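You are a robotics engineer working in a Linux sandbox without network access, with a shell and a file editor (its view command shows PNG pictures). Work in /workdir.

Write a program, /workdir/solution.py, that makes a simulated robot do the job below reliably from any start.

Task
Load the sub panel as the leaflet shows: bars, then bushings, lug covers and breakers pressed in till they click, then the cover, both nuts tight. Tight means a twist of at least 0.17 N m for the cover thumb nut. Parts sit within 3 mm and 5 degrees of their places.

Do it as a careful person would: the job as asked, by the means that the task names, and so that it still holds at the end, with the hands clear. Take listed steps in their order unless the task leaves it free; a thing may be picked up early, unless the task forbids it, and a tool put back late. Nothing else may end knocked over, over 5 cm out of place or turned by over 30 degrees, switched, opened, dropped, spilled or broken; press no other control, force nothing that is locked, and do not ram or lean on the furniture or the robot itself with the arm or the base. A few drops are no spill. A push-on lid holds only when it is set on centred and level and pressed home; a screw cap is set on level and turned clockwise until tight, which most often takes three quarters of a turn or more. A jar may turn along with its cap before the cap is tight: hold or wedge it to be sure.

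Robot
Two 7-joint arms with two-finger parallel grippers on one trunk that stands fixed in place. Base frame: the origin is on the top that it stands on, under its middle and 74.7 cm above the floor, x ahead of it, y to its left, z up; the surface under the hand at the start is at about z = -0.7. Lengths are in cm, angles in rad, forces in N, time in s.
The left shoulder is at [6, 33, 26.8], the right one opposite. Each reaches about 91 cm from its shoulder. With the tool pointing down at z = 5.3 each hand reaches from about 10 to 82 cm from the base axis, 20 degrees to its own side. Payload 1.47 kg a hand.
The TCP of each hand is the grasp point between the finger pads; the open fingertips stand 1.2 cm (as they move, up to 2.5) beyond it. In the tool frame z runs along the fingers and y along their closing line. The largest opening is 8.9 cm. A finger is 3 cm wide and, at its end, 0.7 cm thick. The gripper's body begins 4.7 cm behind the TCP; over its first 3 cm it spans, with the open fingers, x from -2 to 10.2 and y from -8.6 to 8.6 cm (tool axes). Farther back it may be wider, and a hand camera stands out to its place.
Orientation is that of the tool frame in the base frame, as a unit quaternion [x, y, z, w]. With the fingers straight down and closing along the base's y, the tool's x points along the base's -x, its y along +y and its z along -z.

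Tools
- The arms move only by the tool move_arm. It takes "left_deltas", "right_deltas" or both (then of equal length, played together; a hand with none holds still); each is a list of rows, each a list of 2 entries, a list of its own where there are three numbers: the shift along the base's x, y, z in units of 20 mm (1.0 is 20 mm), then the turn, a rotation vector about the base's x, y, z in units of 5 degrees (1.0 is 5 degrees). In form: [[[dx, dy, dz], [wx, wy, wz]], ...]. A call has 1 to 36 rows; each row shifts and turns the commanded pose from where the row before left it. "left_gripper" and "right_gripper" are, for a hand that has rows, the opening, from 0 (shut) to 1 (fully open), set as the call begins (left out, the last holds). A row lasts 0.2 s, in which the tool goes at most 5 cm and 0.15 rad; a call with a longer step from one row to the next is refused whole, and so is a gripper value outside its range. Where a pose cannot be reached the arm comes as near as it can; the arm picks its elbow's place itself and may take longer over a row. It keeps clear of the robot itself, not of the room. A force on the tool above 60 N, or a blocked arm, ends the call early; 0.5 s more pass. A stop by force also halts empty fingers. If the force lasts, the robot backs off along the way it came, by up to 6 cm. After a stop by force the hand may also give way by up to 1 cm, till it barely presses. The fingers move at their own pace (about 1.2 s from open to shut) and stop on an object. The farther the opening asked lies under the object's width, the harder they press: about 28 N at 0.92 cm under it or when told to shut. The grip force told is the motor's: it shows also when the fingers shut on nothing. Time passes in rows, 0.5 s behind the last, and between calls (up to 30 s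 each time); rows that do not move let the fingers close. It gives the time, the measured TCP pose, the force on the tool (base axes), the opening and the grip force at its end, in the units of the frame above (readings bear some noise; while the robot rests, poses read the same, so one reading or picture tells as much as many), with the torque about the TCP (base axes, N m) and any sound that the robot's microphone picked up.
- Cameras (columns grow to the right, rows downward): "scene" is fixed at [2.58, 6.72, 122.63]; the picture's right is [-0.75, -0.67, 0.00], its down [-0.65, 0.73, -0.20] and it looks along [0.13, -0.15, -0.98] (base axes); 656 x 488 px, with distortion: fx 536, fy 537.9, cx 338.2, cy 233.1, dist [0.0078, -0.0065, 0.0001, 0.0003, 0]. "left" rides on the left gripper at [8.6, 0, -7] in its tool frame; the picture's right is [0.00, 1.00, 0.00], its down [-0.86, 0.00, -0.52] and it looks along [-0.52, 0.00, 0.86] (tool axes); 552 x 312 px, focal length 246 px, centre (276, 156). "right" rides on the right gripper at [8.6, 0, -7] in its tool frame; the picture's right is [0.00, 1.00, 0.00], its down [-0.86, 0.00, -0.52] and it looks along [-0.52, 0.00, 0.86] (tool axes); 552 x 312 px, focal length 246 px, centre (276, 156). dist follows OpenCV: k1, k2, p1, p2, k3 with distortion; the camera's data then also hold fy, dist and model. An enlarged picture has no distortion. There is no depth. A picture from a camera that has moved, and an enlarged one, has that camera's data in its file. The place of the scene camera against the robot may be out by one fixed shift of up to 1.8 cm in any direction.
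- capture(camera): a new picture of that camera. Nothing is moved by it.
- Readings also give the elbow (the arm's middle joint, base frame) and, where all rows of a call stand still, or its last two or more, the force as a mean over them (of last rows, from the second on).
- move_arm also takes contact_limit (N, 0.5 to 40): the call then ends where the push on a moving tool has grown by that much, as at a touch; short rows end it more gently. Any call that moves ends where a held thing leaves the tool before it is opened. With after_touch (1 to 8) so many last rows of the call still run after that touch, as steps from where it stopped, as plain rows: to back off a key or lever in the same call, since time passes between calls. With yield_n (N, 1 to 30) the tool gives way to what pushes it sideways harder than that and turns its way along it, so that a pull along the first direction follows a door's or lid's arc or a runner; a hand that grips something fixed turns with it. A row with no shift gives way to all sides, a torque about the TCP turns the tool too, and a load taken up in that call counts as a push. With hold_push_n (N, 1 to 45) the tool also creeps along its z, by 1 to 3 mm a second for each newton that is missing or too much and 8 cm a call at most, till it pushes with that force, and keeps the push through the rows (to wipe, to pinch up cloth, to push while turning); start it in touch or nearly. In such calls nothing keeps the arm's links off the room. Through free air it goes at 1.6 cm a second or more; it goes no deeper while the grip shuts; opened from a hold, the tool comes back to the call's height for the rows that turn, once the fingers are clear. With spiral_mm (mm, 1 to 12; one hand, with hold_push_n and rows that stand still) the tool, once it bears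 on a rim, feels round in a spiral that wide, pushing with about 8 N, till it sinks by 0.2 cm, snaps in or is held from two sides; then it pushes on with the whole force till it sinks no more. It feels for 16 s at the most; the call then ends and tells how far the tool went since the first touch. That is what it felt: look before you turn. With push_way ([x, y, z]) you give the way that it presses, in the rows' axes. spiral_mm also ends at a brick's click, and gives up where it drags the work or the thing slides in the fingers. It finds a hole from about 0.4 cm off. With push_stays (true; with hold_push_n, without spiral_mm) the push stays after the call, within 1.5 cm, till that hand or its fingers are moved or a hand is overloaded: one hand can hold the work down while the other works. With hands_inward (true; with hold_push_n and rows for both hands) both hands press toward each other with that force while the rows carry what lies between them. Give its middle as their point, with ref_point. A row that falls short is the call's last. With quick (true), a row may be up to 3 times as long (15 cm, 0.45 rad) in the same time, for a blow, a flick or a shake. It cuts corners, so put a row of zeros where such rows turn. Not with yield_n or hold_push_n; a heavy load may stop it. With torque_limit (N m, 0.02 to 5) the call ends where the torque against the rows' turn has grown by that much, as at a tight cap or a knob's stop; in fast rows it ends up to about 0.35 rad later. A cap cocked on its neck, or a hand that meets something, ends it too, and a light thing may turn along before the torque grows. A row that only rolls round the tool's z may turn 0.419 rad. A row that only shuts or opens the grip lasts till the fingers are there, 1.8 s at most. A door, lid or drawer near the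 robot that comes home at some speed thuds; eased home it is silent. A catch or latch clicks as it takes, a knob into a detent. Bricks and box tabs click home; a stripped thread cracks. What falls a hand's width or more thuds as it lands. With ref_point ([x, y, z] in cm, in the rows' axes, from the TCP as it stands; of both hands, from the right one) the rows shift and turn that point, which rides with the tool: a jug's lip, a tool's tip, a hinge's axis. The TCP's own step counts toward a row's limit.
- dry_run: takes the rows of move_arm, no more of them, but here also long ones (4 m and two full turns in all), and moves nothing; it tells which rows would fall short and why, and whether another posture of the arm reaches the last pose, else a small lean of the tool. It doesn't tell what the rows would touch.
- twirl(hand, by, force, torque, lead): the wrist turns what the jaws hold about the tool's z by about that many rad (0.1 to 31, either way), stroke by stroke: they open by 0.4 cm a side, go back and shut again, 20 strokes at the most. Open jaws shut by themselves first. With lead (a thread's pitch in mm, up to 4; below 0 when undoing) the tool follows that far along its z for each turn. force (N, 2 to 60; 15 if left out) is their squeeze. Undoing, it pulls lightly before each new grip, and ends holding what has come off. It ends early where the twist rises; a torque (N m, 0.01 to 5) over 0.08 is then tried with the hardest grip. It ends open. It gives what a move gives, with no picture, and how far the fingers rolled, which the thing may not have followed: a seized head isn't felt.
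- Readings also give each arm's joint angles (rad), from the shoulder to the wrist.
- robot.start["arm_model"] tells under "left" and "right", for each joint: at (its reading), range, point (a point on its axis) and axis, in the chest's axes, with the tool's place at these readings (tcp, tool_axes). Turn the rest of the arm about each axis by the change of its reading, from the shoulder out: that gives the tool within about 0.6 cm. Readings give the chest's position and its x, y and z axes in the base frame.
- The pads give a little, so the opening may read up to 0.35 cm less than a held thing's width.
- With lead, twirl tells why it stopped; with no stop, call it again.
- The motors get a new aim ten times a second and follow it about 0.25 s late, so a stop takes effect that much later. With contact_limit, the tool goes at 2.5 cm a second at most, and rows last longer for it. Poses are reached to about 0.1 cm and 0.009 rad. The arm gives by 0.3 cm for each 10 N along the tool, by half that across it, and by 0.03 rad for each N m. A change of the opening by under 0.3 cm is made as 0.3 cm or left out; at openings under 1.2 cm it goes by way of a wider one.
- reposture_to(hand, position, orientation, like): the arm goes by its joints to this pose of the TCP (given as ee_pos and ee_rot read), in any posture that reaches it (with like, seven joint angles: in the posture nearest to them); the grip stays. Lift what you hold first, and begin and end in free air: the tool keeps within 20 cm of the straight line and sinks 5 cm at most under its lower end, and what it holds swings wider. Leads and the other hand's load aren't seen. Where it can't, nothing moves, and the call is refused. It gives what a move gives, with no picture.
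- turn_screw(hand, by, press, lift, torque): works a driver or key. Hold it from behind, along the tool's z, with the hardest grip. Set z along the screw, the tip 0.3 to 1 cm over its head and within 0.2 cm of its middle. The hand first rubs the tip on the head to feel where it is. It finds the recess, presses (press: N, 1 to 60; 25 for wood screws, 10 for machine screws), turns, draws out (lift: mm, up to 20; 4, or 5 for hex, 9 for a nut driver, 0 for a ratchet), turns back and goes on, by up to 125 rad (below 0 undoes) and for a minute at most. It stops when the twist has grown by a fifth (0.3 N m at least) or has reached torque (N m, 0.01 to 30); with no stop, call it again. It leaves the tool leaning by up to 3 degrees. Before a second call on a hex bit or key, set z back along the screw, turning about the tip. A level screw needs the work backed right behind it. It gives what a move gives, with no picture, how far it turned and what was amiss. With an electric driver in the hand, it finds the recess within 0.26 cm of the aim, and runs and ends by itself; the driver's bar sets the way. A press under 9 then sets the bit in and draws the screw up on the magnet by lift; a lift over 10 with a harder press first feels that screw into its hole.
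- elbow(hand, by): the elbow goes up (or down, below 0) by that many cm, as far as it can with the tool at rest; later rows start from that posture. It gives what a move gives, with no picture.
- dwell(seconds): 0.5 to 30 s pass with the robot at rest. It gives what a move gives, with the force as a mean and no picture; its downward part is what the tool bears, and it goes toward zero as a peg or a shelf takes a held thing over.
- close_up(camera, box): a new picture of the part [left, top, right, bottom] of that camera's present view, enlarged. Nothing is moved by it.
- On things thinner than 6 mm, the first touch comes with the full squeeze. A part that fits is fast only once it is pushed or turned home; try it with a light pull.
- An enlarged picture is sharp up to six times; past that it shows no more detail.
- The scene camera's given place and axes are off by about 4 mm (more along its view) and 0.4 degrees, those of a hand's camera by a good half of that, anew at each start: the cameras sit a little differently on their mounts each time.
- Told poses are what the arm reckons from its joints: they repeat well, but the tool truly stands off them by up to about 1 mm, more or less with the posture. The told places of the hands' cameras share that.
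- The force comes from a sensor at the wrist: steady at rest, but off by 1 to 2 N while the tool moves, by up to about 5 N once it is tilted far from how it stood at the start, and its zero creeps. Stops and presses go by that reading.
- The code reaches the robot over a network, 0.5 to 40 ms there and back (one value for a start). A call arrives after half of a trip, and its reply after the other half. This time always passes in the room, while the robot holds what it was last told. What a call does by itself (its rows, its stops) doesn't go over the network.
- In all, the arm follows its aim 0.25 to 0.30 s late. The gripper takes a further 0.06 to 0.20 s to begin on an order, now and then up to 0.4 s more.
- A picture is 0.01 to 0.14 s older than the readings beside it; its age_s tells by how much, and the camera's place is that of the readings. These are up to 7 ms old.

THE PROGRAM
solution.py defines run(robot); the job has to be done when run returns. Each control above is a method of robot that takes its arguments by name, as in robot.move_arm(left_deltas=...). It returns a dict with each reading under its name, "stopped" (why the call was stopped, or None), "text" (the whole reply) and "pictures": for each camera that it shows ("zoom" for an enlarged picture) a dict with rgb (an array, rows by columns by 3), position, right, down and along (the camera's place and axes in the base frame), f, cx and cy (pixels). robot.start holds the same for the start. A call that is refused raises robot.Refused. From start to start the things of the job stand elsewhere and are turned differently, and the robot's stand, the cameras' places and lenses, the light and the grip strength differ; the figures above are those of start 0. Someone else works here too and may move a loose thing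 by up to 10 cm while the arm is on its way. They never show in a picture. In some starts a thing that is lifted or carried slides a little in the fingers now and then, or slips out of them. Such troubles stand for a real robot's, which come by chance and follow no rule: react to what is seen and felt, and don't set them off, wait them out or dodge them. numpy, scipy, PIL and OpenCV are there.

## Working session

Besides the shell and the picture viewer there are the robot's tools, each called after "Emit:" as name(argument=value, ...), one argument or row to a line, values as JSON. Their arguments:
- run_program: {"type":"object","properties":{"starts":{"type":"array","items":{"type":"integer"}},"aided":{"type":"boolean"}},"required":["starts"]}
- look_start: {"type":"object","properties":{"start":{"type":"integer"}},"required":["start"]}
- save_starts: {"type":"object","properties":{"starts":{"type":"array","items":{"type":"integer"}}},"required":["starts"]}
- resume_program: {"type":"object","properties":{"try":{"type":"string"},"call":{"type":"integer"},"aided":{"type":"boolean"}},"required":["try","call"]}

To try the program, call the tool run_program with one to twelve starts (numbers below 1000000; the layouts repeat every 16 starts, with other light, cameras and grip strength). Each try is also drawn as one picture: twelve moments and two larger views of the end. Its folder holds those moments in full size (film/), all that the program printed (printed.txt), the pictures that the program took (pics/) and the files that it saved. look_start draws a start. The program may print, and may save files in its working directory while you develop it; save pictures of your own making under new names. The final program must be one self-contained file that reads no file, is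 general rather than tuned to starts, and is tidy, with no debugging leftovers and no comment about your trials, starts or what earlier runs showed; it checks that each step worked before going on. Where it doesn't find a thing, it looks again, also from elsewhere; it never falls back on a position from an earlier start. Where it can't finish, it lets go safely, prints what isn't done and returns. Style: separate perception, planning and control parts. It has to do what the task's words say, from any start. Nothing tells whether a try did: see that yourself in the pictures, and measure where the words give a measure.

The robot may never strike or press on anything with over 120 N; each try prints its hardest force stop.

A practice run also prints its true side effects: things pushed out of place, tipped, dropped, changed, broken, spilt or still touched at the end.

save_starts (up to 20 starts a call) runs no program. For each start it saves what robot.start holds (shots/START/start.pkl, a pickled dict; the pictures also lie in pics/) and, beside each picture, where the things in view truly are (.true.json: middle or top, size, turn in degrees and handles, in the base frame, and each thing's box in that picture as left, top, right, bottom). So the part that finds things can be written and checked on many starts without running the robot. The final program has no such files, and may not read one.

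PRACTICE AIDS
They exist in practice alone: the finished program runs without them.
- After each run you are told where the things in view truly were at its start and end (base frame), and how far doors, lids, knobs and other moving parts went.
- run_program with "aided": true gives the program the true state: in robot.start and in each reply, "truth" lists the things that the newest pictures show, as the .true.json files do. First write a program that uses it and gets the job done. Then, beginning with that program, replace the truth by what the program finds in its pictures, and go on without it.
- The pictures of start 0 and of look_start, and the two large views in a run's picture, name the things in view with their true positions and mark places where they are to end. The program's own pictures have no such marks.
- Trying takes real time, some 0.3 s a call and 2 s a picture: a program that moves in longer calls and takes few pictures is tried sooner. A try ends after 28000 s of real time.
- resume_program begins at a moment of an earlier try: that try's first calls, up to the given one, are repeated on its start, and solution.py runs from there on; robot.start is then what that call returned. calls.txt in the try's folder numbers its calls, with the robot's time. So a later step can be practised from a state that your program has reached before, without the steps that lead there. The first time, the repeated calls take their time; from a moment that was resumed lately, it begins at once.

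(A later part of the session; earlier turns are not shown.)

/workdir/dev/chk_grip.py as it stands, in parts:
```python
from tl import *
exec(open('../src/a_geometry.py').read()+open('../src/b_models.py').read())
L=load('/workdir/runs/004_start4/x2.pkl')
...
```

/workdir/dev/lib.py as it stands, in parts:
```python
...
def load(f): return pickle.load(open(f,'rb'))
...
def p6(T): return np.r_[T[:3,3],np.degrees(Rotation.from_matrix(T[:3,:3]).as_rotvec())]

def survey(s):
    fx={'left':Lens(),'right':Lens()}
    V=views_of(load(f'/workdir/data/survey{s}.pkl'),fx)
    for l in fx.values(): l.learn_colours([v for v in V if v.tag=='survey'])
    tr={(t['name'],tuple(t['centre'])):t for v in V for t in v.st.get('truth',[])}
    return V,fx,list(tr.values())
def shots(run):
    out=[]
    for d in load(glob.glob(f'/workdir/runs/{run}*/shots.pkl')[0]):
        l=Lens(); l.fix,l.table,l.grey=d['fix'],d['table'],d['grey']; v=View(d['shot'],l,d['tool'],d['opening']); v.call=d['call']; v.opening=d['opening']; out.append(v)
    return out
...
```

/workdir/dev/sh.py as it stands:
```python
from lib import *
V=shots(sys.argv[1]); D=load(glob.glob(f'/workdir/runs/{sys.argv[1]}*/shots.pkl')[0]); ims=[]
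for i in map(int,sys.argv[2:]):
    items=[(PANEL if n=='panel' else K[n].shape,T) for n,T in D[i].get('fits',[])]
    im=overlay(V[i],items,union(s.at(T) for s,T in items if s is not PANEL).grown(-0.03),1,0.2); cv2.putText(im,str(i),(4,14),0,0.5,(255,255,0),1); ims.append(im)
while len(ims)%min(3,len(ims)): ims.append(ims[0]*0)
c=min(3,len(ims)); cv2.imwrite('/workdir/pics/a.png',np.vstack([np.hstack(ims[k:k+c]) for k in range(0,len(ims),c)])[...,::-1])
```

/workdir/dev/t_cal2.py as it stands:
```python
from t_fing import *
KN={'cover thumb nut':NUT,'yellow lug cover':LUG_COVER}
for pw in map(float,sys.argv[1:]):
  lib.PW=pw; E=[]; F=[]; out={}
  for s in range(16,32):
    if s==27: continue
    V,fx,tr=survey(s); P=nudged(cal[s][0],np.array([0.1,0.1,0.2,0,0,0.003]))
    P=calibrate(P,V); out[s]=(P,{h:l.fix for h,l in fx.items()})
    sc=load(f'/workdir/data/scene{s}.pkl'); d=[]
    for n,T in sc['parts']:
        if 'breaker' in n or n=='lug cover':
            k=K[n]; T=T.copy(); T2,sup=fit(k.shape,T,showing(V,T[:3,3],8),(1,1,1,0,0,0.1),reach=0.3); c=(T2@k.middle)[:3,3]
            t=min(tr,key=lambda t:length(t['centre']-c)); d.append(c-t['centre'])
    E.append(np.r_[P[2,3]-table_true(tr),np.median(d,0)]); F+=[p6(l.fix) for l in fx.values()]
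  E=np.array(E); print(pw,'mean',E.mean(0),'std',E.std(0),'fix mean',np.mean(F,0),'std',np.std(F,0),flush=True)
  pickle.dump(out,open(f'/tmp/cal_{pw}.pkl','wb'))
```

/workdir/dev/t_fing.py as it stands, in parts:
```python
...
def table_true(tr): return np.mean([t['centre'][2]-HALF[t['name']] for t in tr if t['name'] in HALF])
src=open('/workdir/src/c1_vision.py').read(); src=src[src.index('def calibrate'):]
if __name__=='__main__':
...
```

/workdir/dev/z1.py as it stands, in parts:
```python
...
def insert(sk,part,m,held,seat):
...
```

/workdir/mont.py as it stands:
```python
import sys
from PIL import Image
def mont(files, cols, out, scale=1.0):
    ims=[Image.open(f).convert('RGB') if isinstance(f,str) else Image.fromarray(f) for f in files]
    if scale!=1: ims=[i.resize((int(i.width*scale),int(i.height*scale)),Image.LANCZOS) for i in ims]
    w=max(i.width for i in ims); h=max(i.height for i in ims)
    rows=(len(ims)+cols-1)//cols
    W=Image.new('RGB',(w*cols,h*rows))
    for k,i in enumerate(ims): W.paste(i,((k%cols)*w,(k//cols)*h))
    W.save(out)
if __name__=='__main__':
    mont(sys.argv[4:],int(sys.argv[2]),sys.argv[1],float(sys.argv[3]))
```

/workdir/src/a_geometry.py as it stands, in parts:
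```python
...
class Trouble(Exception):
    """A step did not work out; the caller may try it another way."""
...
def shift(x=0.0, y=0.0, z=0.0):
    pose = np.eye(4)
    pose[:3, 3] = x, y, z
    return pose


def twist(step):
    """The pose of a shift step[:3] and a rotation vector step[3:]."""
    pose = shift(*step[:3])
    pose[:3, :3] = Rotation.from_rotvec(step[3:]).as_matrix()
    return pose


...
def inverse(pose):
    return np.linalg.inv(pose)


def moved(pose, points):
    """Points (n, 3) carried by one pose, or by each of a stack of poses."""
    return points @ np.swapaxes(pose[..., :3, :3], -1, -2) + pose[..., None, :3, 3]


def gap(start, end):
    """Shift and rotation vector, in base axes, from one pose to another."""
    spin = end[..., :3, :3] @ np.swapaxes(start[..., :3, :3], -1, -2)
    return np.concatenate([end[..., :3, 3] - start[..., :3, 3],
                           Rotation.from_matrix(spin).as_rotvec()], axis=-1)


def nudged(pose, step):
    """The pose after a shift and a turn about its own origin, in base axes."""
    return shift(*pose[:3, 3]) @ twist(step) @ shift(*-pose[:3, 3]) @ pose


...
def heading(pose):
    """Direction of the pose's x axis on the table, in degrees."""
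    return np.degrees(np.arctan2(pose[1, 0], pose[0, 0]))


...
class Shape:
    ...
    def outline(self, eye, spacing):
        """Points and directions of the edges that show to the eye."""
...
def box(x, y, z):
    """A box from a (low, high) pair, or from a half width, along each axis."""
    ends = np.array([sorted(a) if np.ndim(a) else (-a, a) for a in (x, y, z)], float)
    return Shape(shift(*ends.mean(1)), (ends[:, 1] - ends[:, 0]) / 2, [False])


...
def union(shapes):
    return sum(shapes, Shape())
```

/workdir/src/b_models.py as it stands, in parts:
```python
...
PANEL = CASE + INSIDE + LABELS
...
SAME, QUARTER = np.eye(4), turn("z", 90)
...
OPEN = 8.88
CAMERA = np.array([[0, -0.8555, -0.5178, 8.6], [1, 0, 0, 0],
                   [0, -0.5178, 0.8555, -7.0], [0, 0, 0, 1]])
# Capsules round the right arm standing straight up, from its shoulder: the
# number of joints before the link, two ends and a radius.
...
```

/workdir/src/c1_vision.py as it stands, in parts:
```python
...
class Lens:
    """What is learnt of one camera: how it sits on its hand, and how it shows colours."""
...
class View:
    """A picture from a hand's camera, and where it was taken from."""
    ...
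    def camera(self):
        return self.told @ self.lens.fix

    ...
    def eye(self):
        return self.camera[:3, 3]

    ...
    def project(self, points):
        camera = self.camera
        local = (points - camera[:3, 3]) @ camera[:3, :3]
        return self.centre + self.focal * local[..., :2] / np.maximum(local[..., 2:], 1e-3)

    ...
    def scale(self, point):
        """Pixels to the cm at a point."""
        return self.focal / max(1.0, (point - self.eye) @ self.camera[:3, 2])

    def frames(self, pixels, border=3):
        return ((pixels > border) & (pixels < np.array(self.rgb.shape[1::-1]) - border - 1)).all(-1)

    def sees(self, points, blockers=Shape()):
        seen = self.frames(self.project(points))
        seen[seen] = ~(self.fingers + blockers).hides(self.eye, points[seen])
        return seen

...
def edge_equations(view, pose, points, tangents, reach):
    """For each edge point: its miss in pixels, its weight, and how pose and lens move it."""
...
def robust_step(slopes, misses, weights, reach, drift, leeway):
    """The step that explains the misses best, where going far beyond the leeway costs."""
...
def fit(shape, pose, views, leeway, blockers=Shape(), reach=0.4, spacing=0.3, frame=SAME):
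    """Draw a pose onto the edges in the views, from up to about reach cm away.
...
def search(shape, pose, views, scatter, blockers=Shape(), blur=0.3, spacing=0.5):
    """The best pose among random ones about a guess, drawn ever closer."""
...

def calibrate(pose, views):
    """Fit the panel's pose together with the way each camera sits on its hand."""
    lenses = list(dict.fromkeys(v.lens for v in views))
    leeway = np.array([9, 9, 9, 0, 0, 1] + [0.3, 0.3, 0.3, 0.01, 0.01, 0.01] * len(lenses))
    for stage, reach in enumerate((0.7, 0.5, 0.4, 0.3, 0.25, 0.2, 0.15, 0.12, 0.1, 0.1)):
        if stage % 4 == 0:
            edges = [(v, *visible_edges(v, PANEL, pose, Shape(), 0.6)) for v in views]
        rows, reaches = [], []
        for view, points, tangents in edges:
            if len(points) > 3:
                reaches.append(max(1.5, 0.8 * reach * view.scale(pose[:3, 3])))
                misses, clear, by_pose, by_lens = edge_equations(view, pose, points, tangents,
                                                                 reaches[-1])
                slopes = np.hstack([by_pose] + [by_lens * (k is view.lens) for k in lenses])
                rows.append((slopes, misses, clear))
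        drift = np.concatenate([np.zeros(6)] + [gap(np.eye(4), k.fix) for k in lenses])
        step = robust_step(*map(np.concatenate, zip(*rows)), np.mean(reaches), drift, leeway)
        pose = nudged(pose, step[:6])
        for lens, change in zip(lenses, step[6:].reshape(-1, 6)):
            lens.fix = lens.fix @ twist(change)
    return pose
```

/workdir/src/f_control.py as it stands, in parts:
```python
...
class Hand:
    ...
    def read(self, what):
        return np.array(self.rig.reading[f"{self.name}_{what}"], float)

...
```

Emit:
run_program(
  starts=[16],
  aided=true,
)

```text
start 16: the program ran to its end; ended at 226 s after 178 calls; force stops 0; side effects: none; picture: runs/022_start16/film.png
truly, at the start (base frame, cm): silver neutral bar middle [40.3, -51.8, 0.1], turned -90.0 degrees; copper ground bar middle [44.2, -18.8, 0.1], turned -120.0 degrees; gray panel cover middle [46.5, 40.3, 2.0], turned 97.0 degrees; black double breaker middle [17.4, -26.0, 1.8], turned -105.0 degrees; black single breaker middle [34.5, -36.9, 0.6], turned 126.0 degrees; gray double breaker middle [43.7, 1.6, 1.8], turned -25.0 degrees; white single breaker middle [32.6, -49.4, 0.6], turned 158.0 degrees; black single breaker middle [56.9, -32.6, 0.6], turned -87.0 degrees; black cable bushing middle [15.5, 16.5, 0.5], turned -164.0 degrees; yellow lug cover middle [26.6, 14.6, 0.4], turned -109.0 degrees; cover thumb nut middle [34.6, 14.2, 0.1], turned -70.0 degrees; black cable bushing middle [15.1, -5.7, 0.5], turned -180.0 degrees; yellow lug cover middle [39.8, 16.9, 0.4], turned 157.0 degrees; cover thumb nut middle [25.5, 20.1, 0.1], turned -80.0 degrees; leaflet middle [63.5, -1.4, 12.6], turned -90.0 degrees
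truly, at the end (base frame, cm): silver neutral bar middle [34.9, -2.9, 4.6], turned 90.0 degrees; copper ground bar middle [22.3, -2.8, 4.6], turned -90.0 degrees; gray panel cover middle [46.5, 40.3, 2.0], turned 97.0 degrees; black double breaker middle [17.4, -26.0, 1.8], turned -105.0 degrees; gray single breaker middle [11.5, -45.5, 0.6], turned 102.0 degrees; black single breaker middle [34.5, -36.9, 0.6], turned 126.0 degrees; gray double breaker middle [43.7, 1.6, 1.8], turned -25.0 degrees; white single breaker middle [32.6, -49.4, 0.6], turned 158.0 degrees; black single breaker middle [56.9, -32.6, 0.6], turned -87.0 degrees; black cable bushing middle [15.5, 16.5, 0.5], turned -164.0 degrees; yellow lug cover middle [26.6, 14.6, 0.4], turned -109.0 degrees; cover thumb nut middle [34.6, 14.2, 0.1], turned -70.0 degrees; black cable bushing middle [31.5, -15.6, 2.2], turned 83.0 degrees; yellow lug cover middle [39.8, 16.9, 0.4], turned 157.0 degrees; leaflet middle [63.5, -1.4, 12.6], turned -90.0 degrees
ong as the tool got
    spiral at [ 0.35  0.45 -0.07] F [-0.8 -0.1  0.9] T [-0.03  0.01  0.01] [] stopped in row 6 (right hand): it sank and bears again, or is held from two sides; the commanded pose is now the measured one
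38, -0.492]
right_elbow: [6.71, -31.31, 56.51]
right joints allow a turn about the tool's z of: [3.665, -2.618]
the right tool went since the first touch: [0.19, 0.33, -1.22]
chest position: [-0.01, -0.0, 26.8]
chest axes: [[1.0, 0.0, 0.0], [0.0, 1.0, 0.0], [0.0, 0.0, 1.0]]
stopped in row 6 (right hand): it sank and bears again, or is held from two sides; the commanded pose is now the measured one
  after 79 goal [22.13 -3.05  4.54] [([22.3, -2.8, 4.6], -90.0, 0)]
checkpoint 1 call 142 t 159
bushing left [  12.6     3.      5.72 -180.      0.      0.  ]
  inhand [ 0.  0. -0.  0.  0.] 0.0 free [ 0.  0. -0.  0.  0.] 0.0 panel [0.02 0.03] 0.35 shot 82
    feel at [ 0.02 -0.05  0.6 ] F [ 0.  -0.1  0.5] T [0.04 0.01 0.  ] [] stopped in row 13 (left hand): the force on the tool changed by as much as was asked; the commanded pose now lies on the row's line, as far along as the tool got
    spiral at [ 0.01 -0.21  0.42] F [-4.1  5.  11.1] T [ 0.17  0.1  -0.01] [] 
 -0.03, 0.02]
right_opening: 1.55
right_grip_force: 0.2
right_joint angles: [-1.061, -0.487, -0.003, 2.121, 0.0, 1.51, 2.075]
right_elbow: [1.59, -25.1, 55.2]
left joints allow a turn about the tool's z of: [3.142, -4.014]
the left tool went since the first touch: [-0.11, -0.05, -0.19]
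chest position: [-0.01, -0.0, 26.8]
chest axes: [[1.0, 0.0, 0.0001], [0.0, 1.0, -0.0001], [-0.0001, 0.0001, 1.0]]
    6 at [ 0.01 -0.2   0.42] F [-1.7  1.1  5.7] T [0.08 0.04 0.  ] [] 
    12 at [ 0.02 -0.2   0.42] F [-2.5  2.5  9.1] T [0.11 0.01 0.03] [] 
    18 at [ 0.02 -0.21  0.42] F [-4.2  4.8 13.3] T [0.15 0.   0.  ] [] 
    24 at [ 0.02 -0.21  0.42] F [-3.8  5.  17.2] T [0.13 0.03 0.02] [] 
    30 at [ 0.03 -0.23  0.37] F [-4.4  7.5 23.6] T [ 0.21  0.11 -0.01] [] 
    36 at [ 0.1  -0.11 -0.24] F [-0.7  6.  18.1] T [0.13 0.07 0.01] [] 
    42 at [ 0.18 -0.13 -0.35] F [-6.  11.2 28.2] T [ 0.1  -0.7   0.18] [] 
    10 at [ 0.12 -0.12 -0.42] F [ 0.   1.9 16.8] T [0.03 0.13 0.04] [] 
    0 at [ 0.13 -0.04 -0.43] F [ 0.  -1.1  7.8] T [ 0.01 -0.96  0.13] [] 
    -4 at [ 0.04  0.09 -0.35] F [ 0.6 -2.   5.4] T [ 0.15 -0.49 -0.05] [] 
    0 at [ 0.    0.12 -0.32] F [ 0.6 -1.1  4.4] T [ 0.13 -0.36 -0.03] [] 
  after 83 goal [ 31.35 -15.7    1.64] [([31.5, -15.6, 2.2], 83.0, 31)]
checkpoint 2 call 178 t 226
```

```bash
cd /workdir; cut -c1-220 runs/022_start16/printed.txt | head -40; python3 dev/sh.py 022 10 12 18 19 22 23 2>&1 | tail -3; python3 - <<'E'
import sys
sys.path.insert(0,'dev')
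from lib import *
print(len(shots('022')))
E
```

```text
checkpoint survey call 101 t 68
[]
neutral bar right [  0.     6.3    7.69  -0.   180.     0.  ]
  inhand [-0.01  0.04 -0.   -0.   -1.17] 0.5 free [-0.05  0.03  0.14 -0.28 -1.27] 0.55 panel [-0.03 -0.04] 0.21 shot 74
    feel at [0.01 0.01 1.21] F [ 0.  -0.2  0.9] T [-0.03 -0.01 -0.01] [] stopped in row 10 (right hand): the force on the tool changed by as much as was asked; the commanded pose now lies on the row's line, as far along 
    spiral at [ 0.23  0.42 -0.02] F [0.  0.  1.1] T [ 0.01  0.01 -0.01] [] stopped in row 6 (right hand): it sank and bears again, or is held from two sides; the commanded pose is now the measured one
593, -0.777]
right_elbow: [11.69, -27.09, 55.4]
right joints allow a turn about the tool's z of: [3.84, -2.269]
the right tool went since the first touch: [0.06, 0.26, -1.23]
chest position: [-0.01, -0.0, 26.8]
chest axes: [[1.0, 0.0, 0.0], [0.0, 1.0, 0.0], [0.0, 0.0, 1.0]]
stopped in row 6 (right hand): it sank and bears again, or is held from two sides; the commanded pose is now the measured one
  after 75 goal [34.67 -3.11  4.54] [([34.9, -2.9, 4.6], 90.0, 0)]
checkpoint 0 call 122 t 129
ground bar right [   0.     -6.3     7.69    0.   -180.     -0.  ]
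  inhand [ 0.02  0.22  0.    0.   -0.22] 0.85 free [ 0.01  0.21  0.03  0.03 -0.16] 0.89 panel [0.01 0.02] 0.31 shot 78
    feel at [ 0.08 -0.02  1.17] F [-0.6 -0.3  2.9] T [-0.19  0.03 -0.01] [] stopped in row 11 (right hand): the force on the tool changed by as much as was asked; the commanded pose now lies on the row's line, as far alo
    spiral at [ 0.35  0.45 -0.07] F [-0.8 -0.1  0.9] T [-0.03  0.01  0.01] [] stopped in row 6 (right hand): it sank and bears again, or is held from two sides; the commanded pose is now the measured one
38, -0.492]
right_elbow: [6.71, -31.31, 56.51]
right joints allow a turn about the tool's z of: [3.665, -2.618]
the right tool went since the first touch: [0.19, 0.33, -1.22]
chest position: [-0.01, -0.0, 26.8]
chest axes: [[1.0, 0.0, 0.0], [0.0, 1.0, 0.0], [0.0, 0.0, 1.0]]
stopped in row 6 (right hand): it sank and bears again, or is held from two sides; the commanded pose is now the measured one
  after 79 goal [22.13 -3.05  4.54] [([22.3, -2.8, 4.6], -90.0, 0)]
checkpoint 1 call 142 t 159
bushing left [  12.6     3.      5.72 -180.      0.      0.  ]
  inhand [ 0.  0. -0.  0.  0.] 0.0 free [ 0.  0. -0.  0.  0.] 0.0 panel [0.02 0.03] 0.35 shot 82
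    feel at [ 0.02 -0.05  0.6 ] F [ 0.  -0.1  0.5] T [0.04 0.01 0.  ] [] stopped in row 13 (left hand): the force on the tool changed by as much as was asked; the commanded pose now lies on the row's line, as far along a
    spiral at [ 0.01 -0.21  0.42] F [-4.1  5.  11.1] T [ 0.17  0.1  -0.01] [] 
 -0.03, 0.02]
right_opening: 1.55
right_grip_force: 0.2
right_joint angles: [-1.061, -0.487, -0.003, 2.121, 0.0, 1.51, 2.075]
right_elbow: [1.59, -25.1, 55.2]
left joints allow a turn about the tool's z of: [3.142, -4.014]
the left tool went since the first touch: [-0.11, -0.05, -0.19]
chest position: [-0.01, -0.0, 26.8]
24
```

View /workdir/pics/a.png

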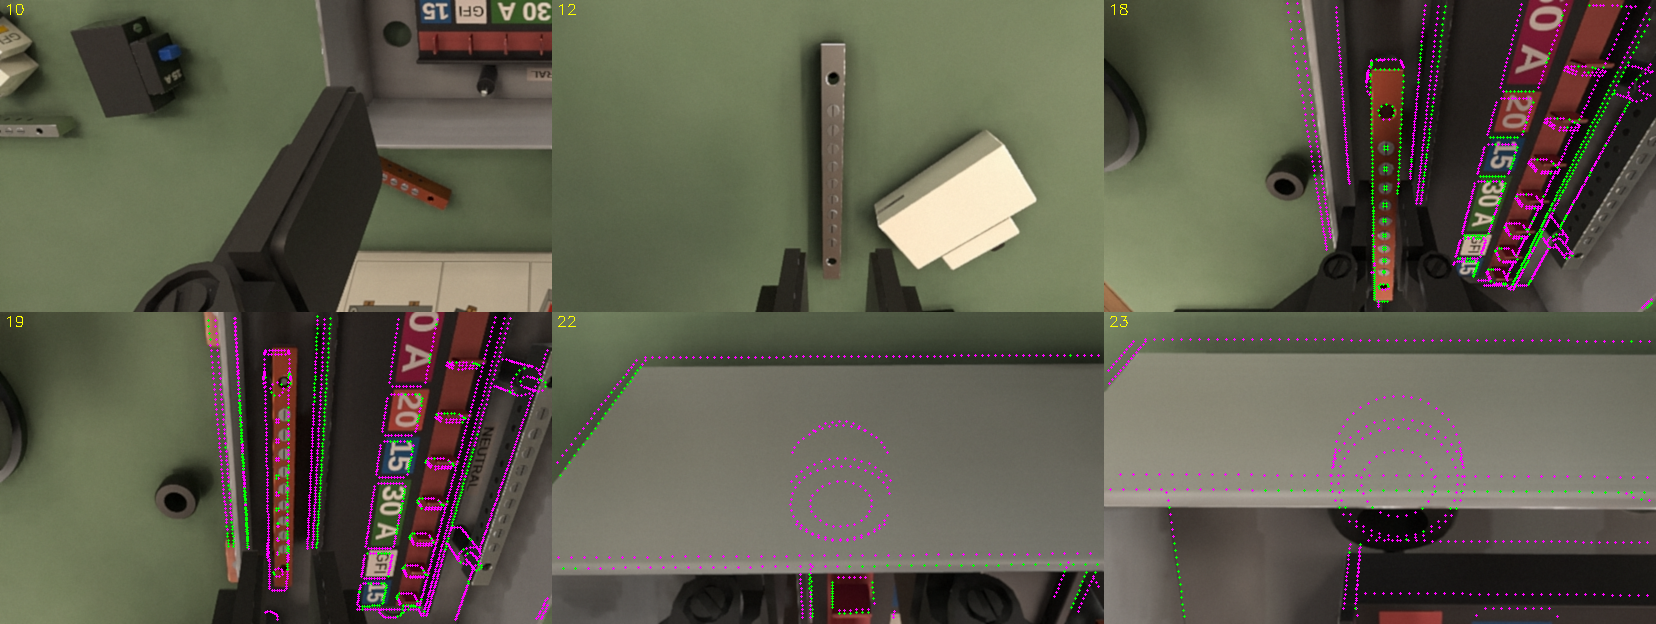

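```bash
cd /workdir; cat > dev/t_cal3.py <<'E'
from lib import *
from PIL import Image
def run_views(run,n):
    d=glob.glob(f'/workdir/runs/{run}*')[0]; fx={'left':Lens(),'right':Lens()}; V=[]
    calls={int(l.split()[0].strip(':.')):l for l in open(d+'/calls.txt') if l[0].isdigit()}
    for f in sorted(glob.glob(d+'/pics/*zoom.json'))[:n]:
        j=json.load(open(f)); k=int(f.split('/')[-1].split('_')[0]); j['rgb']=np.array(Image.open(f[:-4]+'png').convert('RGB'))
        h='left' if 'left' in calls[k] else 'right'
        v=View(j,fx[h],np.eye(4),OPEN); v=View(j,fx[h],v.told@inverse(CAMERA),OPEN); v.hand=h; V.append(v)
    return V,fx
if __name__=='__main__':
    V,fx=run_views('022',72)
    for v in V[::4]: print(v.hand,v.eye,'heading %.0f'%heading(v.tool),v.camera[:3,2])
E
head -c 600 runs/022_start16/calls.txt; cat runs/022_start16/pics/00[3]_zoom.json; python3 dev/t_cal3.py
```

```text
1 1.9 s reposture_to
2 3.4 s reposture_to
3 4.8 s reposture_to
4 4.8 s close_up
5 4.8 s close_up
6 4.8 s close_up
7 4.8 s close_up
8 6.7 s reposture_to
9 6.7 s close_up
10 6.7 s close_up
11 6.7 s close_up
12 6.7 s close_up
13 9.0 s reposture_to
14 9.0 s close_up
15 9.0 s close_up
16 9.1 s close_up
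17 9.1 s close_up
18 11.9 s reposture_to
19 11.9 s close_up
20 11.9 s close_up
21 11.9 s close_up
22 11.9 s close_up
23 14.5 s reposture_to
24 14.5 s close_up
25 14.5 s close_up
26 14.5 s close_up
27 14.5 s close_up
28 16.9 s reposture_to
29 18.6 s reposture_to
30 20.2 s reposture_to
31 21.7 s repostright [ 15.85 -61.97  46.97] heading -177 [ 0.104  0.129 -0.986]
right [ 47.98 -60.02  46.96] heading -86 [-0.103  0.119 -0.987]
right [ 52.01 -30.23  46.93] heading -58 [-0.128  0.062 -0.99 ]
right [ 19.99 -16.09  46.96] heading -93 [ 0.076  0.031 -0.997]
right [48.13 -0.04 46.91] heading -0 [-0.1   -0.003 -0.995]
right [15.84 62.05 46.92] heading -27 [ 0.103 -0.132 -0.986]
right [48.01 60.03 46.98] heading -25 [-0.106 -0.128 -0.986]
right [51.9  30.09 46.94] heading -55 [-0.125 -0.066 -0.99 ]
right [20.01 16.05 46.94] heading -152 [ 0.079 -0.034 -0.996]
right [20.15  0.07 47.  ] heading -180 [ 0.075  0.    -0.997]
right [28.23 14.9  37.47] heading -136 [-0.    -0.471 -0.882]
right [38.18 -2.98 37.55] heading -81 [-0.278 -0.002 -0.961]
right [ 28.3  -21.04  37.56] heading -90 [-0.005  0.464 -0.886]
right [18.38 -3.12 37.51] heading 180 [ 0.281 -0.004 -0.96 ]
right [28.4  14.74 37.49] heading 64 [ 0.    -0.469 -0.883]
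right [38.28 -3.13 37.53] heading 0 [-0.281 -0.006 -0.96 ]
right [ 28.3  -21.3   37.46] heading -90 [-0.001  0.468 -0.884]
right [18.24 -3.17 37.51] heading -180 [ 0.278  0.    -0.961]cat: 'runs/022_start16/pics/00[3]_zoom.json': No such file or directory
```

```bash
cd /workdir; cat > dev/t_cal3.py <<'E'
from lib import *
from PIL import Image
def run_views(run,hands):
    d=glob.glob(f'/workdir/runs/{run}*')[0]; fx={'left':Lens(),'right':Lens()}; V=[]
    for f,h in zip(sorted(glob.glob(d+'/pics/*zoom.json')),hands):
        j=json.load(open(f)); j['rgb']=np.array(Image.open(f[:-4]+'png').convert('RGB'))
        v=View(j,fx[h],np.eye(4),OPEN); v=View(j,fx[h],v.told@inverse(CAMERA),OPEN); v.hand=h; V.append(v)
    return V,fx
def sup(P,V): return [round(fit(PANEL,P,V[k:k+4],(0,)*6,reach=0.1,spacing=0.6)[1],2) for k in range(0,len(V),4)]
if __name__=='__main__':
    V,fx=run_views('022',['right']*20+['left']*36+['right']*16)
    d=load('/workdir/runs/022_start16/ck_survey.pkl'); P=d['panel']
    for h in fx: fx[h].fix=d['lens'][h]['fix']
    print(p6(P),[p6(l.fix) for l in fx.values()],sup(P,V))
    for i in range(3):
        P=calibrate(P,V); print(p6(P),[p6(l.fix) for l in fx.values()],sup(P,V))
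    P,f=load('/tmp/cal16.pkl')
    for h in fx: fx[h].fix=f[h]
    print(p6(P),[p6(l.fix) for l in fx.values()],sup(P,V))
    P=calibrate(P,V); print(p6(P),[p6(l.fix) for l in fx.values()],sup(P,V))
    for k in range(40,72,4):
        Q=search(PANEL,P,V[k:k+4],(.4,.4,.4,0,0,0),blur=0.2); Q,s=fit(PANEL,Q,V[k:k+4],(1,1,1,0,0,.1),reach=0.2); print(V[k].hand,gap(P,Q),round(s,2))
E
python3 dev/t_cal3.py
```

```text
[ 28.41   -3.072  -0.765  -0.     -0.    -90.133] [array([-0.335, -0.054, -0.046,  0.056, -0.159, -0.202]), array([-0.099, -0.201, -0.057, -0.155, -0.149, -0.117])] [0.69, 0.0, 0.79, 0.72, 0.52, 0.39, 0.76, 0.68, 0.52, 0.56, 0.73, 0.55, 0.54, 0.48, 0.41, 0.52, 0.76, 0.57]
[ 28.535  -2.968  -0.694  -0.     -0.    -90.129] [array([-0.407,  0.109, -0.163,  0.172, -0.229, -0.281]), array([-0.398,  0.062, -0.133,  0.054,  0.093, -0.099])] [0.7, 0.0, 0.78, 0.76, 0.84, 0.4, 0.77, 0.69, 0.72, 0.7, 0.76, 0.55, 0.56, 0.65, 0.76, 0.81, 0.75, 0.77]
[ 28.535  -2.968  -0.694  -0.     -0.    -90.128] [array([-0.407,  0.108, -0.163,  0.171, -0.229, -0.281]), array([-0.398,  0.062, -0.133,  0.054,  0.094, -0.099])] [0.71, 0.0, 0.78, 0.76, 0.84, 0.4, 0.77, 0.69, 0.72, 0.7, 0.76, 0.55, 0.56, 0.64, 0.76, 0.81, 0.75, 0.77]
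[ 28.535  -2.968  -0.694  -0.     -0.    -90.128] [array([-0.407,  0.109, -0.163,  0.172, -0.229, -0.28 ]), array([-0.398,  0.062, -0.133,  0.054,  0.093, -0.099])] [0.71, 0.0, 0.78, 0.76, 0.84, 0.4, 0.77, 0.69, 0.72, 0.7, 0.76, 0.55, 0.56, 0.64, 0.76, 0.81, 0.75, 0.77]
[ 28.472  -2.829  -0.564  -0.      0.001 -90.2  ] [array([-0.291, -0.003, -0.341,  0.063, -0.272, -0.087]), array([-0.249, -0.31 , -0.086, -0.681, -0.069, -0.191])] [0.33, 0.0, 0.64, 0.65, 0.47, 0.48, 0.54, 0.68, 0.64, 0.7, 0.72, 0.77, 0.76, 0.64, 0.51, 0.65, 0.63, 0.41]
[ 28.535  -2.968  -0.692  -0.      0.    -90.128] [array([-0.408,  0.106, -0.165,  0.169, -0.228, -0.281]), array([-0.398,  0.063, -0.135,  0.055,  0.094, -0.1  ])] [0.71, 0.0, 0.78, 0.76, 0.84, 0.4, 0.77, 0.69, 0.72, 0.7, 0.76, 0.55, 0.56, 0.64, 0.76, 0.81, 0.75, 0.77]
left [ 0.02   0.027  0.087  0.    -0.     0.   ] 0.77
left [-0.044  0.211 -0.081  0.    -0.     0.001] 0.77
left [ 0.037  0.287  0.052 -0.    -0.     0.002] 0.75
left [-0.031  0.016 -0.023 -0.     0.     0.003] 0.71
right [ 0.02  -0.014  0.102  0.    -0.    -0.001] 0.8
right [-0.012  0.005 -0.022 -0.    -0.    -0.002] 0.82
right [ 0.029 -0.019 -0.001 -0.    -0.    -0.001] 0.77
right [ 0.003 -0.008 -0.028 -0.     0.    -0.   ] 0.78
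```

```bash
cd /workdir; cat > /tmp/t.py <<'E'
import sys; sys.path.insert(0,'/workdir/dev')
from t_cal3 import *
V,fx=run_views('022',['right']*20+['left']*36+['right']*16)
P=load('/workdir/runs/022_start16/ck_survey.pkl')['panel']
for i in range(3): P=calibrate(P,V)
fs=sorted(glob.glob('/workdir/runs/022_start16/pics/*zoom.json'))
print({k:v for k,v in json.load(open(fs[44])).items()})
for k in list(range(16,20))+list(range(36,56)):
    v=V[k]
    Q=search(PANEL,P,[v],(.4,.4,0,0,0,0),blur=0.2); Q,s=fit(PANEL,Q,[v],(1,1,0,0,0,0),reach=0.2); print(k,v.hand,v.told[:3,3],gap(P,Q)[:2],round(s,2),json.load(open(fs[k])).get('age_s'))
E
python3 /tmp/t.py; grep -n "joint angles" runs/022_start16/log.txt | awk 'NR%2==1' | sed -n '56,80p' | cut -c1-100 | uniq -f1
```

```text
{'position': [38.18, -2.98, 37.55], 'right': [-0.9606, 0.002, 0.2778], 'down': [0.0013, 1.0, -0.0027], 'along': [-0.2779, -0.0022, -0.9606], 'f': 492.9, 'cx': 552.0, 'cy': 312.0, 'age_s': 0.028}
16 right [48.13 -0.04 46.91] [0. 0.] 0.0 0.022
17 right [48.13 -0.04 46.92] [0. 0.] 0.0 0.032
18 right [48.12 -0.04 46.92] [ 0.016 -0.018] 0.85 0.018
19 right [48.12 -0.04 46.92] [-0.022 -0.015] 0.85 0.028
36 left [20.15  0.07 47.  ] [-0.052 -0.033] 0.91 0.033
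37 left [20.15  0.07 47.  ] [-0.086 -0.008] 0.93 0.043
38 left [20.15  0.07 47.  ] [-0.034  0.015] 0.67 0.03
39 left [20.15  0.07 47.  ] [-0.058  0.007] 0.71 0.04
40 left [28.23 14.9  37.47] [ 0.047 -0.013] 0.71 0.04
41 left [28.23 14.9  37.47] [-0.011 -0.055] 0.85 0.05
42 left [28.23 14.9  37.47] [0.035 0.035] 0.78 0.027
43 left [28.23 14.9  37.47] [0.006 0.002] 0.75 0.037
44 left [38.18 -2.98 37.55] [-0.028  0.26 ] 0.78 0.028
45 left [38.18 -2.98 37.55] [0.014 0.233] 0.8 0.038
46 left [38.18 -2.98 37.55] [-0.038  0.173] 0.76 0.038
47 left [38.18 -2.98 37.55] [-0.017  0.176] 0.8 0.025
48 left [ 28.3  -21.04  37.56] [0.075 0.305] 0.72 0.025
49 left [ 28.29 -21.03  37.56] [0.02  0.305] 0.77 0.045
50 left [ 28.29 -21.03  37.56] [0.028 0.239] 0.73 0.045
51 left [ 28.3  -21.03  37.56] [0.016 0.243] 0.8 0.032
52 left [18.38 -3.12 37.51] [-0.007  0.005] 0.66 0.036
53 left [18.38 -3.12 37.51] [-0.072 -0.012] 0.61 0.046
54 left [18.38 -3.12 37.51] [-0.051  0.064] 0.7 0.022
55 left [18.38 -3.12 37.51] [-0.074  0.008] 0.75 0.032
1299:left_joint angles: [-1.004, -0.487, -0.045, 2.122, -0.017, 1.51, -1.831]
1320:left_joint angles: [-1.004, -0.487, -0.047, 2.122, -0.017, 1.51, -1.831]
1434:left_joint angles: [-1.004, -0.487, -0.047, 2.121, -0.017, 1.51, -1.829]
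1458:left_joint angles: [-1.004, -0.487, -0.049, 2.122, -0.019, 1.51, -1.833]
1500:left_joint angles: [-1.004, -0.487, -0.047, 2.122, -0.019, 1.51, -1.831]
1520:left_joint angles: [-1.004, -0.487, -0.049, 2.122, -0.019, 1.51, -1.833]
1540:left_joint angles: [-0.216, -0.351, -0.038, 2.234, -0.014, 1.26, -0.761]
1560:left_joint angles: [0.538, -0.213, 0.003, 2.346, 0.0, 1.016, 0.304]
1580:left_joint angles: [1.29, -0.084, 0.052, 2.468, 0.005, 0.756, 1.381]
1602:left_joint angles: [1.281, 0.014, 0.063, 2.499, -0.002, 0.63, 1.414]
1625:left_joint angles: [1.276, 0.084, 0.068, 2.515, -0.01, 0.548, 1.381]
1646:left_joint angles: [1.272, 0.155, 0.068, 2.525, -0.016, 0.457, 1.382]
1668:left_joint angles: [1.272, 0.155, 0.068, 2.525, -0.016, 0.456, 1.386]
1690:left_joint angles: [1.255, -0.086, 0.089, 2.473, 0.017, 0.749, 1.363]
1711:left_joint angles: [1.122, 0.127, 0.031, 1.798, 0.007, 1.215, -0.019]
1731:left_joint angles: [1.04, 0.354, 0.058, 1.845, -0.028, 0.946, -0.459]
1751:left_joint angles: [1.031, 0.442, 0.065, 1.892, -0.035, 0.812, -0.464]
1772:left_joint angles: [1.058, 0.483, 0.03, 1.904, -0.007, 0.761, -0.487]
1795:left_joint angles: [1.065, 0.496, 0.026, 1.894, -0.014, 0.766, -0.469]
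1816:left_joint angles: [1.065, 0.499, 0.028, 1.908, -0.016, 0.735, -0.468]
```

```bash
cd /workdir; python3 - <<'E'
p='src/c1_vision.py'; s=open(p).read()
a=s.index('def calibrate')
s=s[:a]+'''def calibrate(pose, stations):
    """Fit the panel's pose together with the way each camera sits on its hand.

    Each station holds the views from one posture, in which the arm may be a little off.
    The panel shows how a camera is turned; the open fingers beside it show where it is.
    """
    fits = [fit(PANEL, search(PANEL, pose, views, (0.8, 0.8, 0.8, 0, 0, 0.015), blur=0.4, spacing=1.2),
                views, (1, 1, 1, 0.1, 0.1, 0.1), spacing=0.8) for views in stations]
    stations = [views for views, (_, support) in zip(stations, fits) if support > 0.5]
    if len(stations) < 4:
        raise Trouble("the panel does not show clearly")
    offsets = np.array([gap(pose, seen)[:3] for seen, support in fits if support > 0.5])
    lenses = list(dict.fromkeys(views[0].lens for views in stations))
    leeway = np.array([9, 9, 9, 0, 0, 1] + [0.3, 0.3, 0.3, 0.01, 0.01, 0.01] * len(lenses)
                      + [0.05] * offsets.size)
    for stage, reach in enumerate((0.3, 0.25, 0.4, 0.3, 0.2, 0.15, 0.1, 0.1)):
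        rows = []
        for k, views in enumerate(stations):
            for view, on_panel in itertools.product(views, (True, False) if stage > 1 and PW else (True,)):
                shape, at = (PANEL, shift(*offsets[k]) @ pose) if on_panel else (PADS, view.tool)
                points, tangents = shape.outline(moved(inverse(at), view.eye[None])[0], 0.6)
                seen = (view.sees(moved(at, points)) if on_panel else
                        view.frames(view.project(moved(at, points))) & (points[:, 2] > -2.4))
                if seen.sum() > 3:
                    misses, clear, by_pose, by_lens = edge_equations(
                        view, at, points[seen], tangents[seen], max(1.5, reach * view.scale(at[:3, 3])))
                    slopes = ([by_pose * on_panel] + [by_lens * (n is view.lens) for n in lenses]
                              + [by_pose[:, :3] * (on_panel and n == k) for n in range(len(stations))])
                    rows.append((np.hstack(slopes), misses, clear*(1 if on_panel else PW)))
        drift = np.concatenate([np.zeros(6), *(gap(SAME, n.fix) for n in lenses), *offsets])
        step = robust_step(*map(np.concatenate, zip(*rows)), 25 * reach, drift, leeway)
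        pose, offsets = nudged(pose, step[:6]), offsets + step[-offsets.size:].reshape(-1, 3)
        for lens, change in zip(lenses, step[6:-offsets.size].reshape(-1, 6)):
            lens.fix = lens.fix @ twist(change)
    OFF[:]=[offsets]
    return pose


PW=1; OFF=[]
'''
open(p,'w').write(s)
p='src/b_models.py'; s=open(p).read()
s=s.replace('# Capsules round','''# The pads of the fully open fingers, as the camera sees them.
PADS = union(box(1.47, (4.47 * s, 5.27 * s), (-2.6, 1.15)) for s in (-1, 1))
# Capsules round''')
open(p,'w').write(s)
E
cat dev/t_fing.py | head -20; cat > /tmp/t.py <<'E'
import sys; sys.path.insert(0,'/workdir/dev')
import lib
from t_cal3 import *
for pw in (0,0.03,1):
    lib.PW=pw
    V,fx=run_views('022',['right']*20+['left']*36+['right']*16)
    P=load('/workdir/runs/022_start16/ck_survey.pkl')['panel']
    t=time.time(); P=calibrate(P,[V[k:k+4] for k in range(40,72,4)]); print(pw,p6(P),[p6(l.fix) for l in fx.values()],time.time()-t); print(OFF[0].T)
V,fx,tr=survey(16); print([(v.tag,v.hand,round(v.focal)) for v in V][::4])
E
python3 /tmp/t.py
```

```text
from dims import *
import lib,io,contextlib
cal=load('/workdir/data/cal.pkl')
HALF={'silver neutral bar':0.8,'copper ground bar':0.8,'black double breaker':2.49,'gray double breaker':2.49,'gray single breaker':1.22,'white single breaker':1.22,'black cable bushing':1.15,'yellow lug cover':1.05}
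def table_true(tr): return np.mean([t['centre'][2]-HALF[t['name']] for t in tr if t['name'] in HALF])
src=open('/workdir/src/c1_vision.py').read(); src=src[src.index('def calibrate'):]
if __name__=='__main__':
  exec(src.replace('[9, 9, 9, 0, 0, 1]','[9, 9, 0, 0, 0, 1]').replace('def calibrate','def calz'))
  for s in map(int,sys.argv[1:]):
    V,fx,tr=survey(s); P,f=cal[s]
    for h in fx: fx[h].fix=f[h]
    z0=P[2,3]; P[2,3]=table_true(tr); P=calz(P,V); print(s,'z %.2f vs %.2f'%(z0,P[2,3]),{n:round(np.mean([t['centre'][2] for t in tr if t['name']==n])-P[2,3],2) for n in ('cover thumb nut','copper ground bar')})
    y,tip=4.44,fingertip(8.88); pad=box(1.5,(y,y+0.65),(tip-3.9,tip)); F=pad+pad.at(turn('z',180))
    for h in fx:
        W=[v for v in V if v.hand==h]
        for v in W: v.fingers=Shape()
        b=io.StringIO()
        with contextlib.redirect_stdout(b): R=refine_solids(F,[(v,v.tool) for v in W],reach=0.2)
        c=np.array([moved(R.poses[k],np.zeros((1,3)))[0] for k in (0,1)]); hh=R.halves
        print('  ',h[0],'x',(c[:,0]-hh[:,0]).round(2),(c[:,0]+hh[:,0]).round(2),'yin',(np.abs(c[:,1])-hh[:,1]).round(2),'yout',(np.abs(c[:,1])+hh[:,1]).round(2),'tip',(c[:,2]+hh[:,2]).round(2))
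0 [ 28.505  -2.924  -0.556  -0.     -0.    -90.247] [array([-0.394, -0.116, -0.325, -0.046, -0.18 , -0.052]), array([-0.353,  0.008, -0.244, -0.114,  0.032, -0.06 ])] 8.378258228302002
[[-0.034 -0.003  0.021 -0.116  0.025  0.009  0.052  0.045]
 [ 0.009  0.086  0.088  0.025 -0.048 -0.042 -0.073 -0.044]
 [ 0.077 -0.039  0.013 -0.048  0.088 -0.032 -0.02  -0.038]]
0.03 [ 28.505  -2.925  -0.564  -0.     -0.    -90.263] [array([-0.392, -0.107, -0.316, -0.033, -0.183, -0.037]), array([-0.306,  0.003, -0.235, -0.118, -0.013, -0.056])] 8.322086811065674
[[-0.034 -0.006  0.021 -0.114  0.042  0.01   0.036  0.045]
 [ 0.007  0.087  0.094  0.026 -0.058 -0.059 -0.071 -0.026]
 [ 0.077 -0.04   0.013 -0.046  0.088 -0.032 -0.021 -0.039]]
1 [ 28.491  -2.901  -0.663  -0.     -0.    -90.296] [array([-0.299, -0.004, -0.215,  0.065, -0.223, -0.012]), array([-0.268, -0.049, -0.13 , -0.124, -0.053, -0.033])] 8.30786418914795
[[-0.057 -0.087 -0.03  -0.037  0.089  0.041  0.039  0.042]
 [-0.002  0.101  0.154  0.067 -0.099 -0.094 -0.088 -0.038]
 [ 0.068 -0.022  0.035 -0.027  0.078 -0.045 -0.035 -0.052]]
[('survey', 'right', 493), ('survey', 'right', 493), ('survey', 'right', 493), ('survey', 'right', 493), ('survey', 'right', 493), ('survey', 'left', 493), ('survey', 'left', 493), ('survey', 'left', 493), ('survey', 'left', 493), ('survey', 'left', 493), ('cal', 'left', 493), ('cal', 'left', 493), ('cal', 'left', 493), ('cal', 'left', 493), ('cal', 'right', 493), ('cal', 'right', 493), ('cal', 'right', 493), ('cal', 'right', 493)]
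```

```bash
cd /workdir; sed -i 's/P=calibrate(P,V); out/C=[v for v in V if v.tag=="cal"]; P=calibrate(P,[C[k:k+4] for k in range(0,len(C),4)]); out/' dev/t_cal2.py; (python3 dev/t_cal2.py 0 > /tmp/c0.txt 2>&1 &) ; python3 dev/t_cal2.py 1; sleep 10; cat /tmp/c0.txt
```

```text
1.0 mean [ 0.039 -0.044  0.001 -0.013] std [0.029 0.037 0.038 0.065] fix mean [-0.09  -0.003 -0.128 -0.003  0.003  0.016] std [0.167 0.129 0.257 0.139 0.183 0.134]
0.0 mean [-0.029 -0.005  0.008 -0.044] std [0.057 0.043 0.043 0.072] fix mean [-0.097 -0.008 -0.062 -0.011  0.007 -0.028] std [0.18  0.125 0.253 0.162 0.191 0.168]
```

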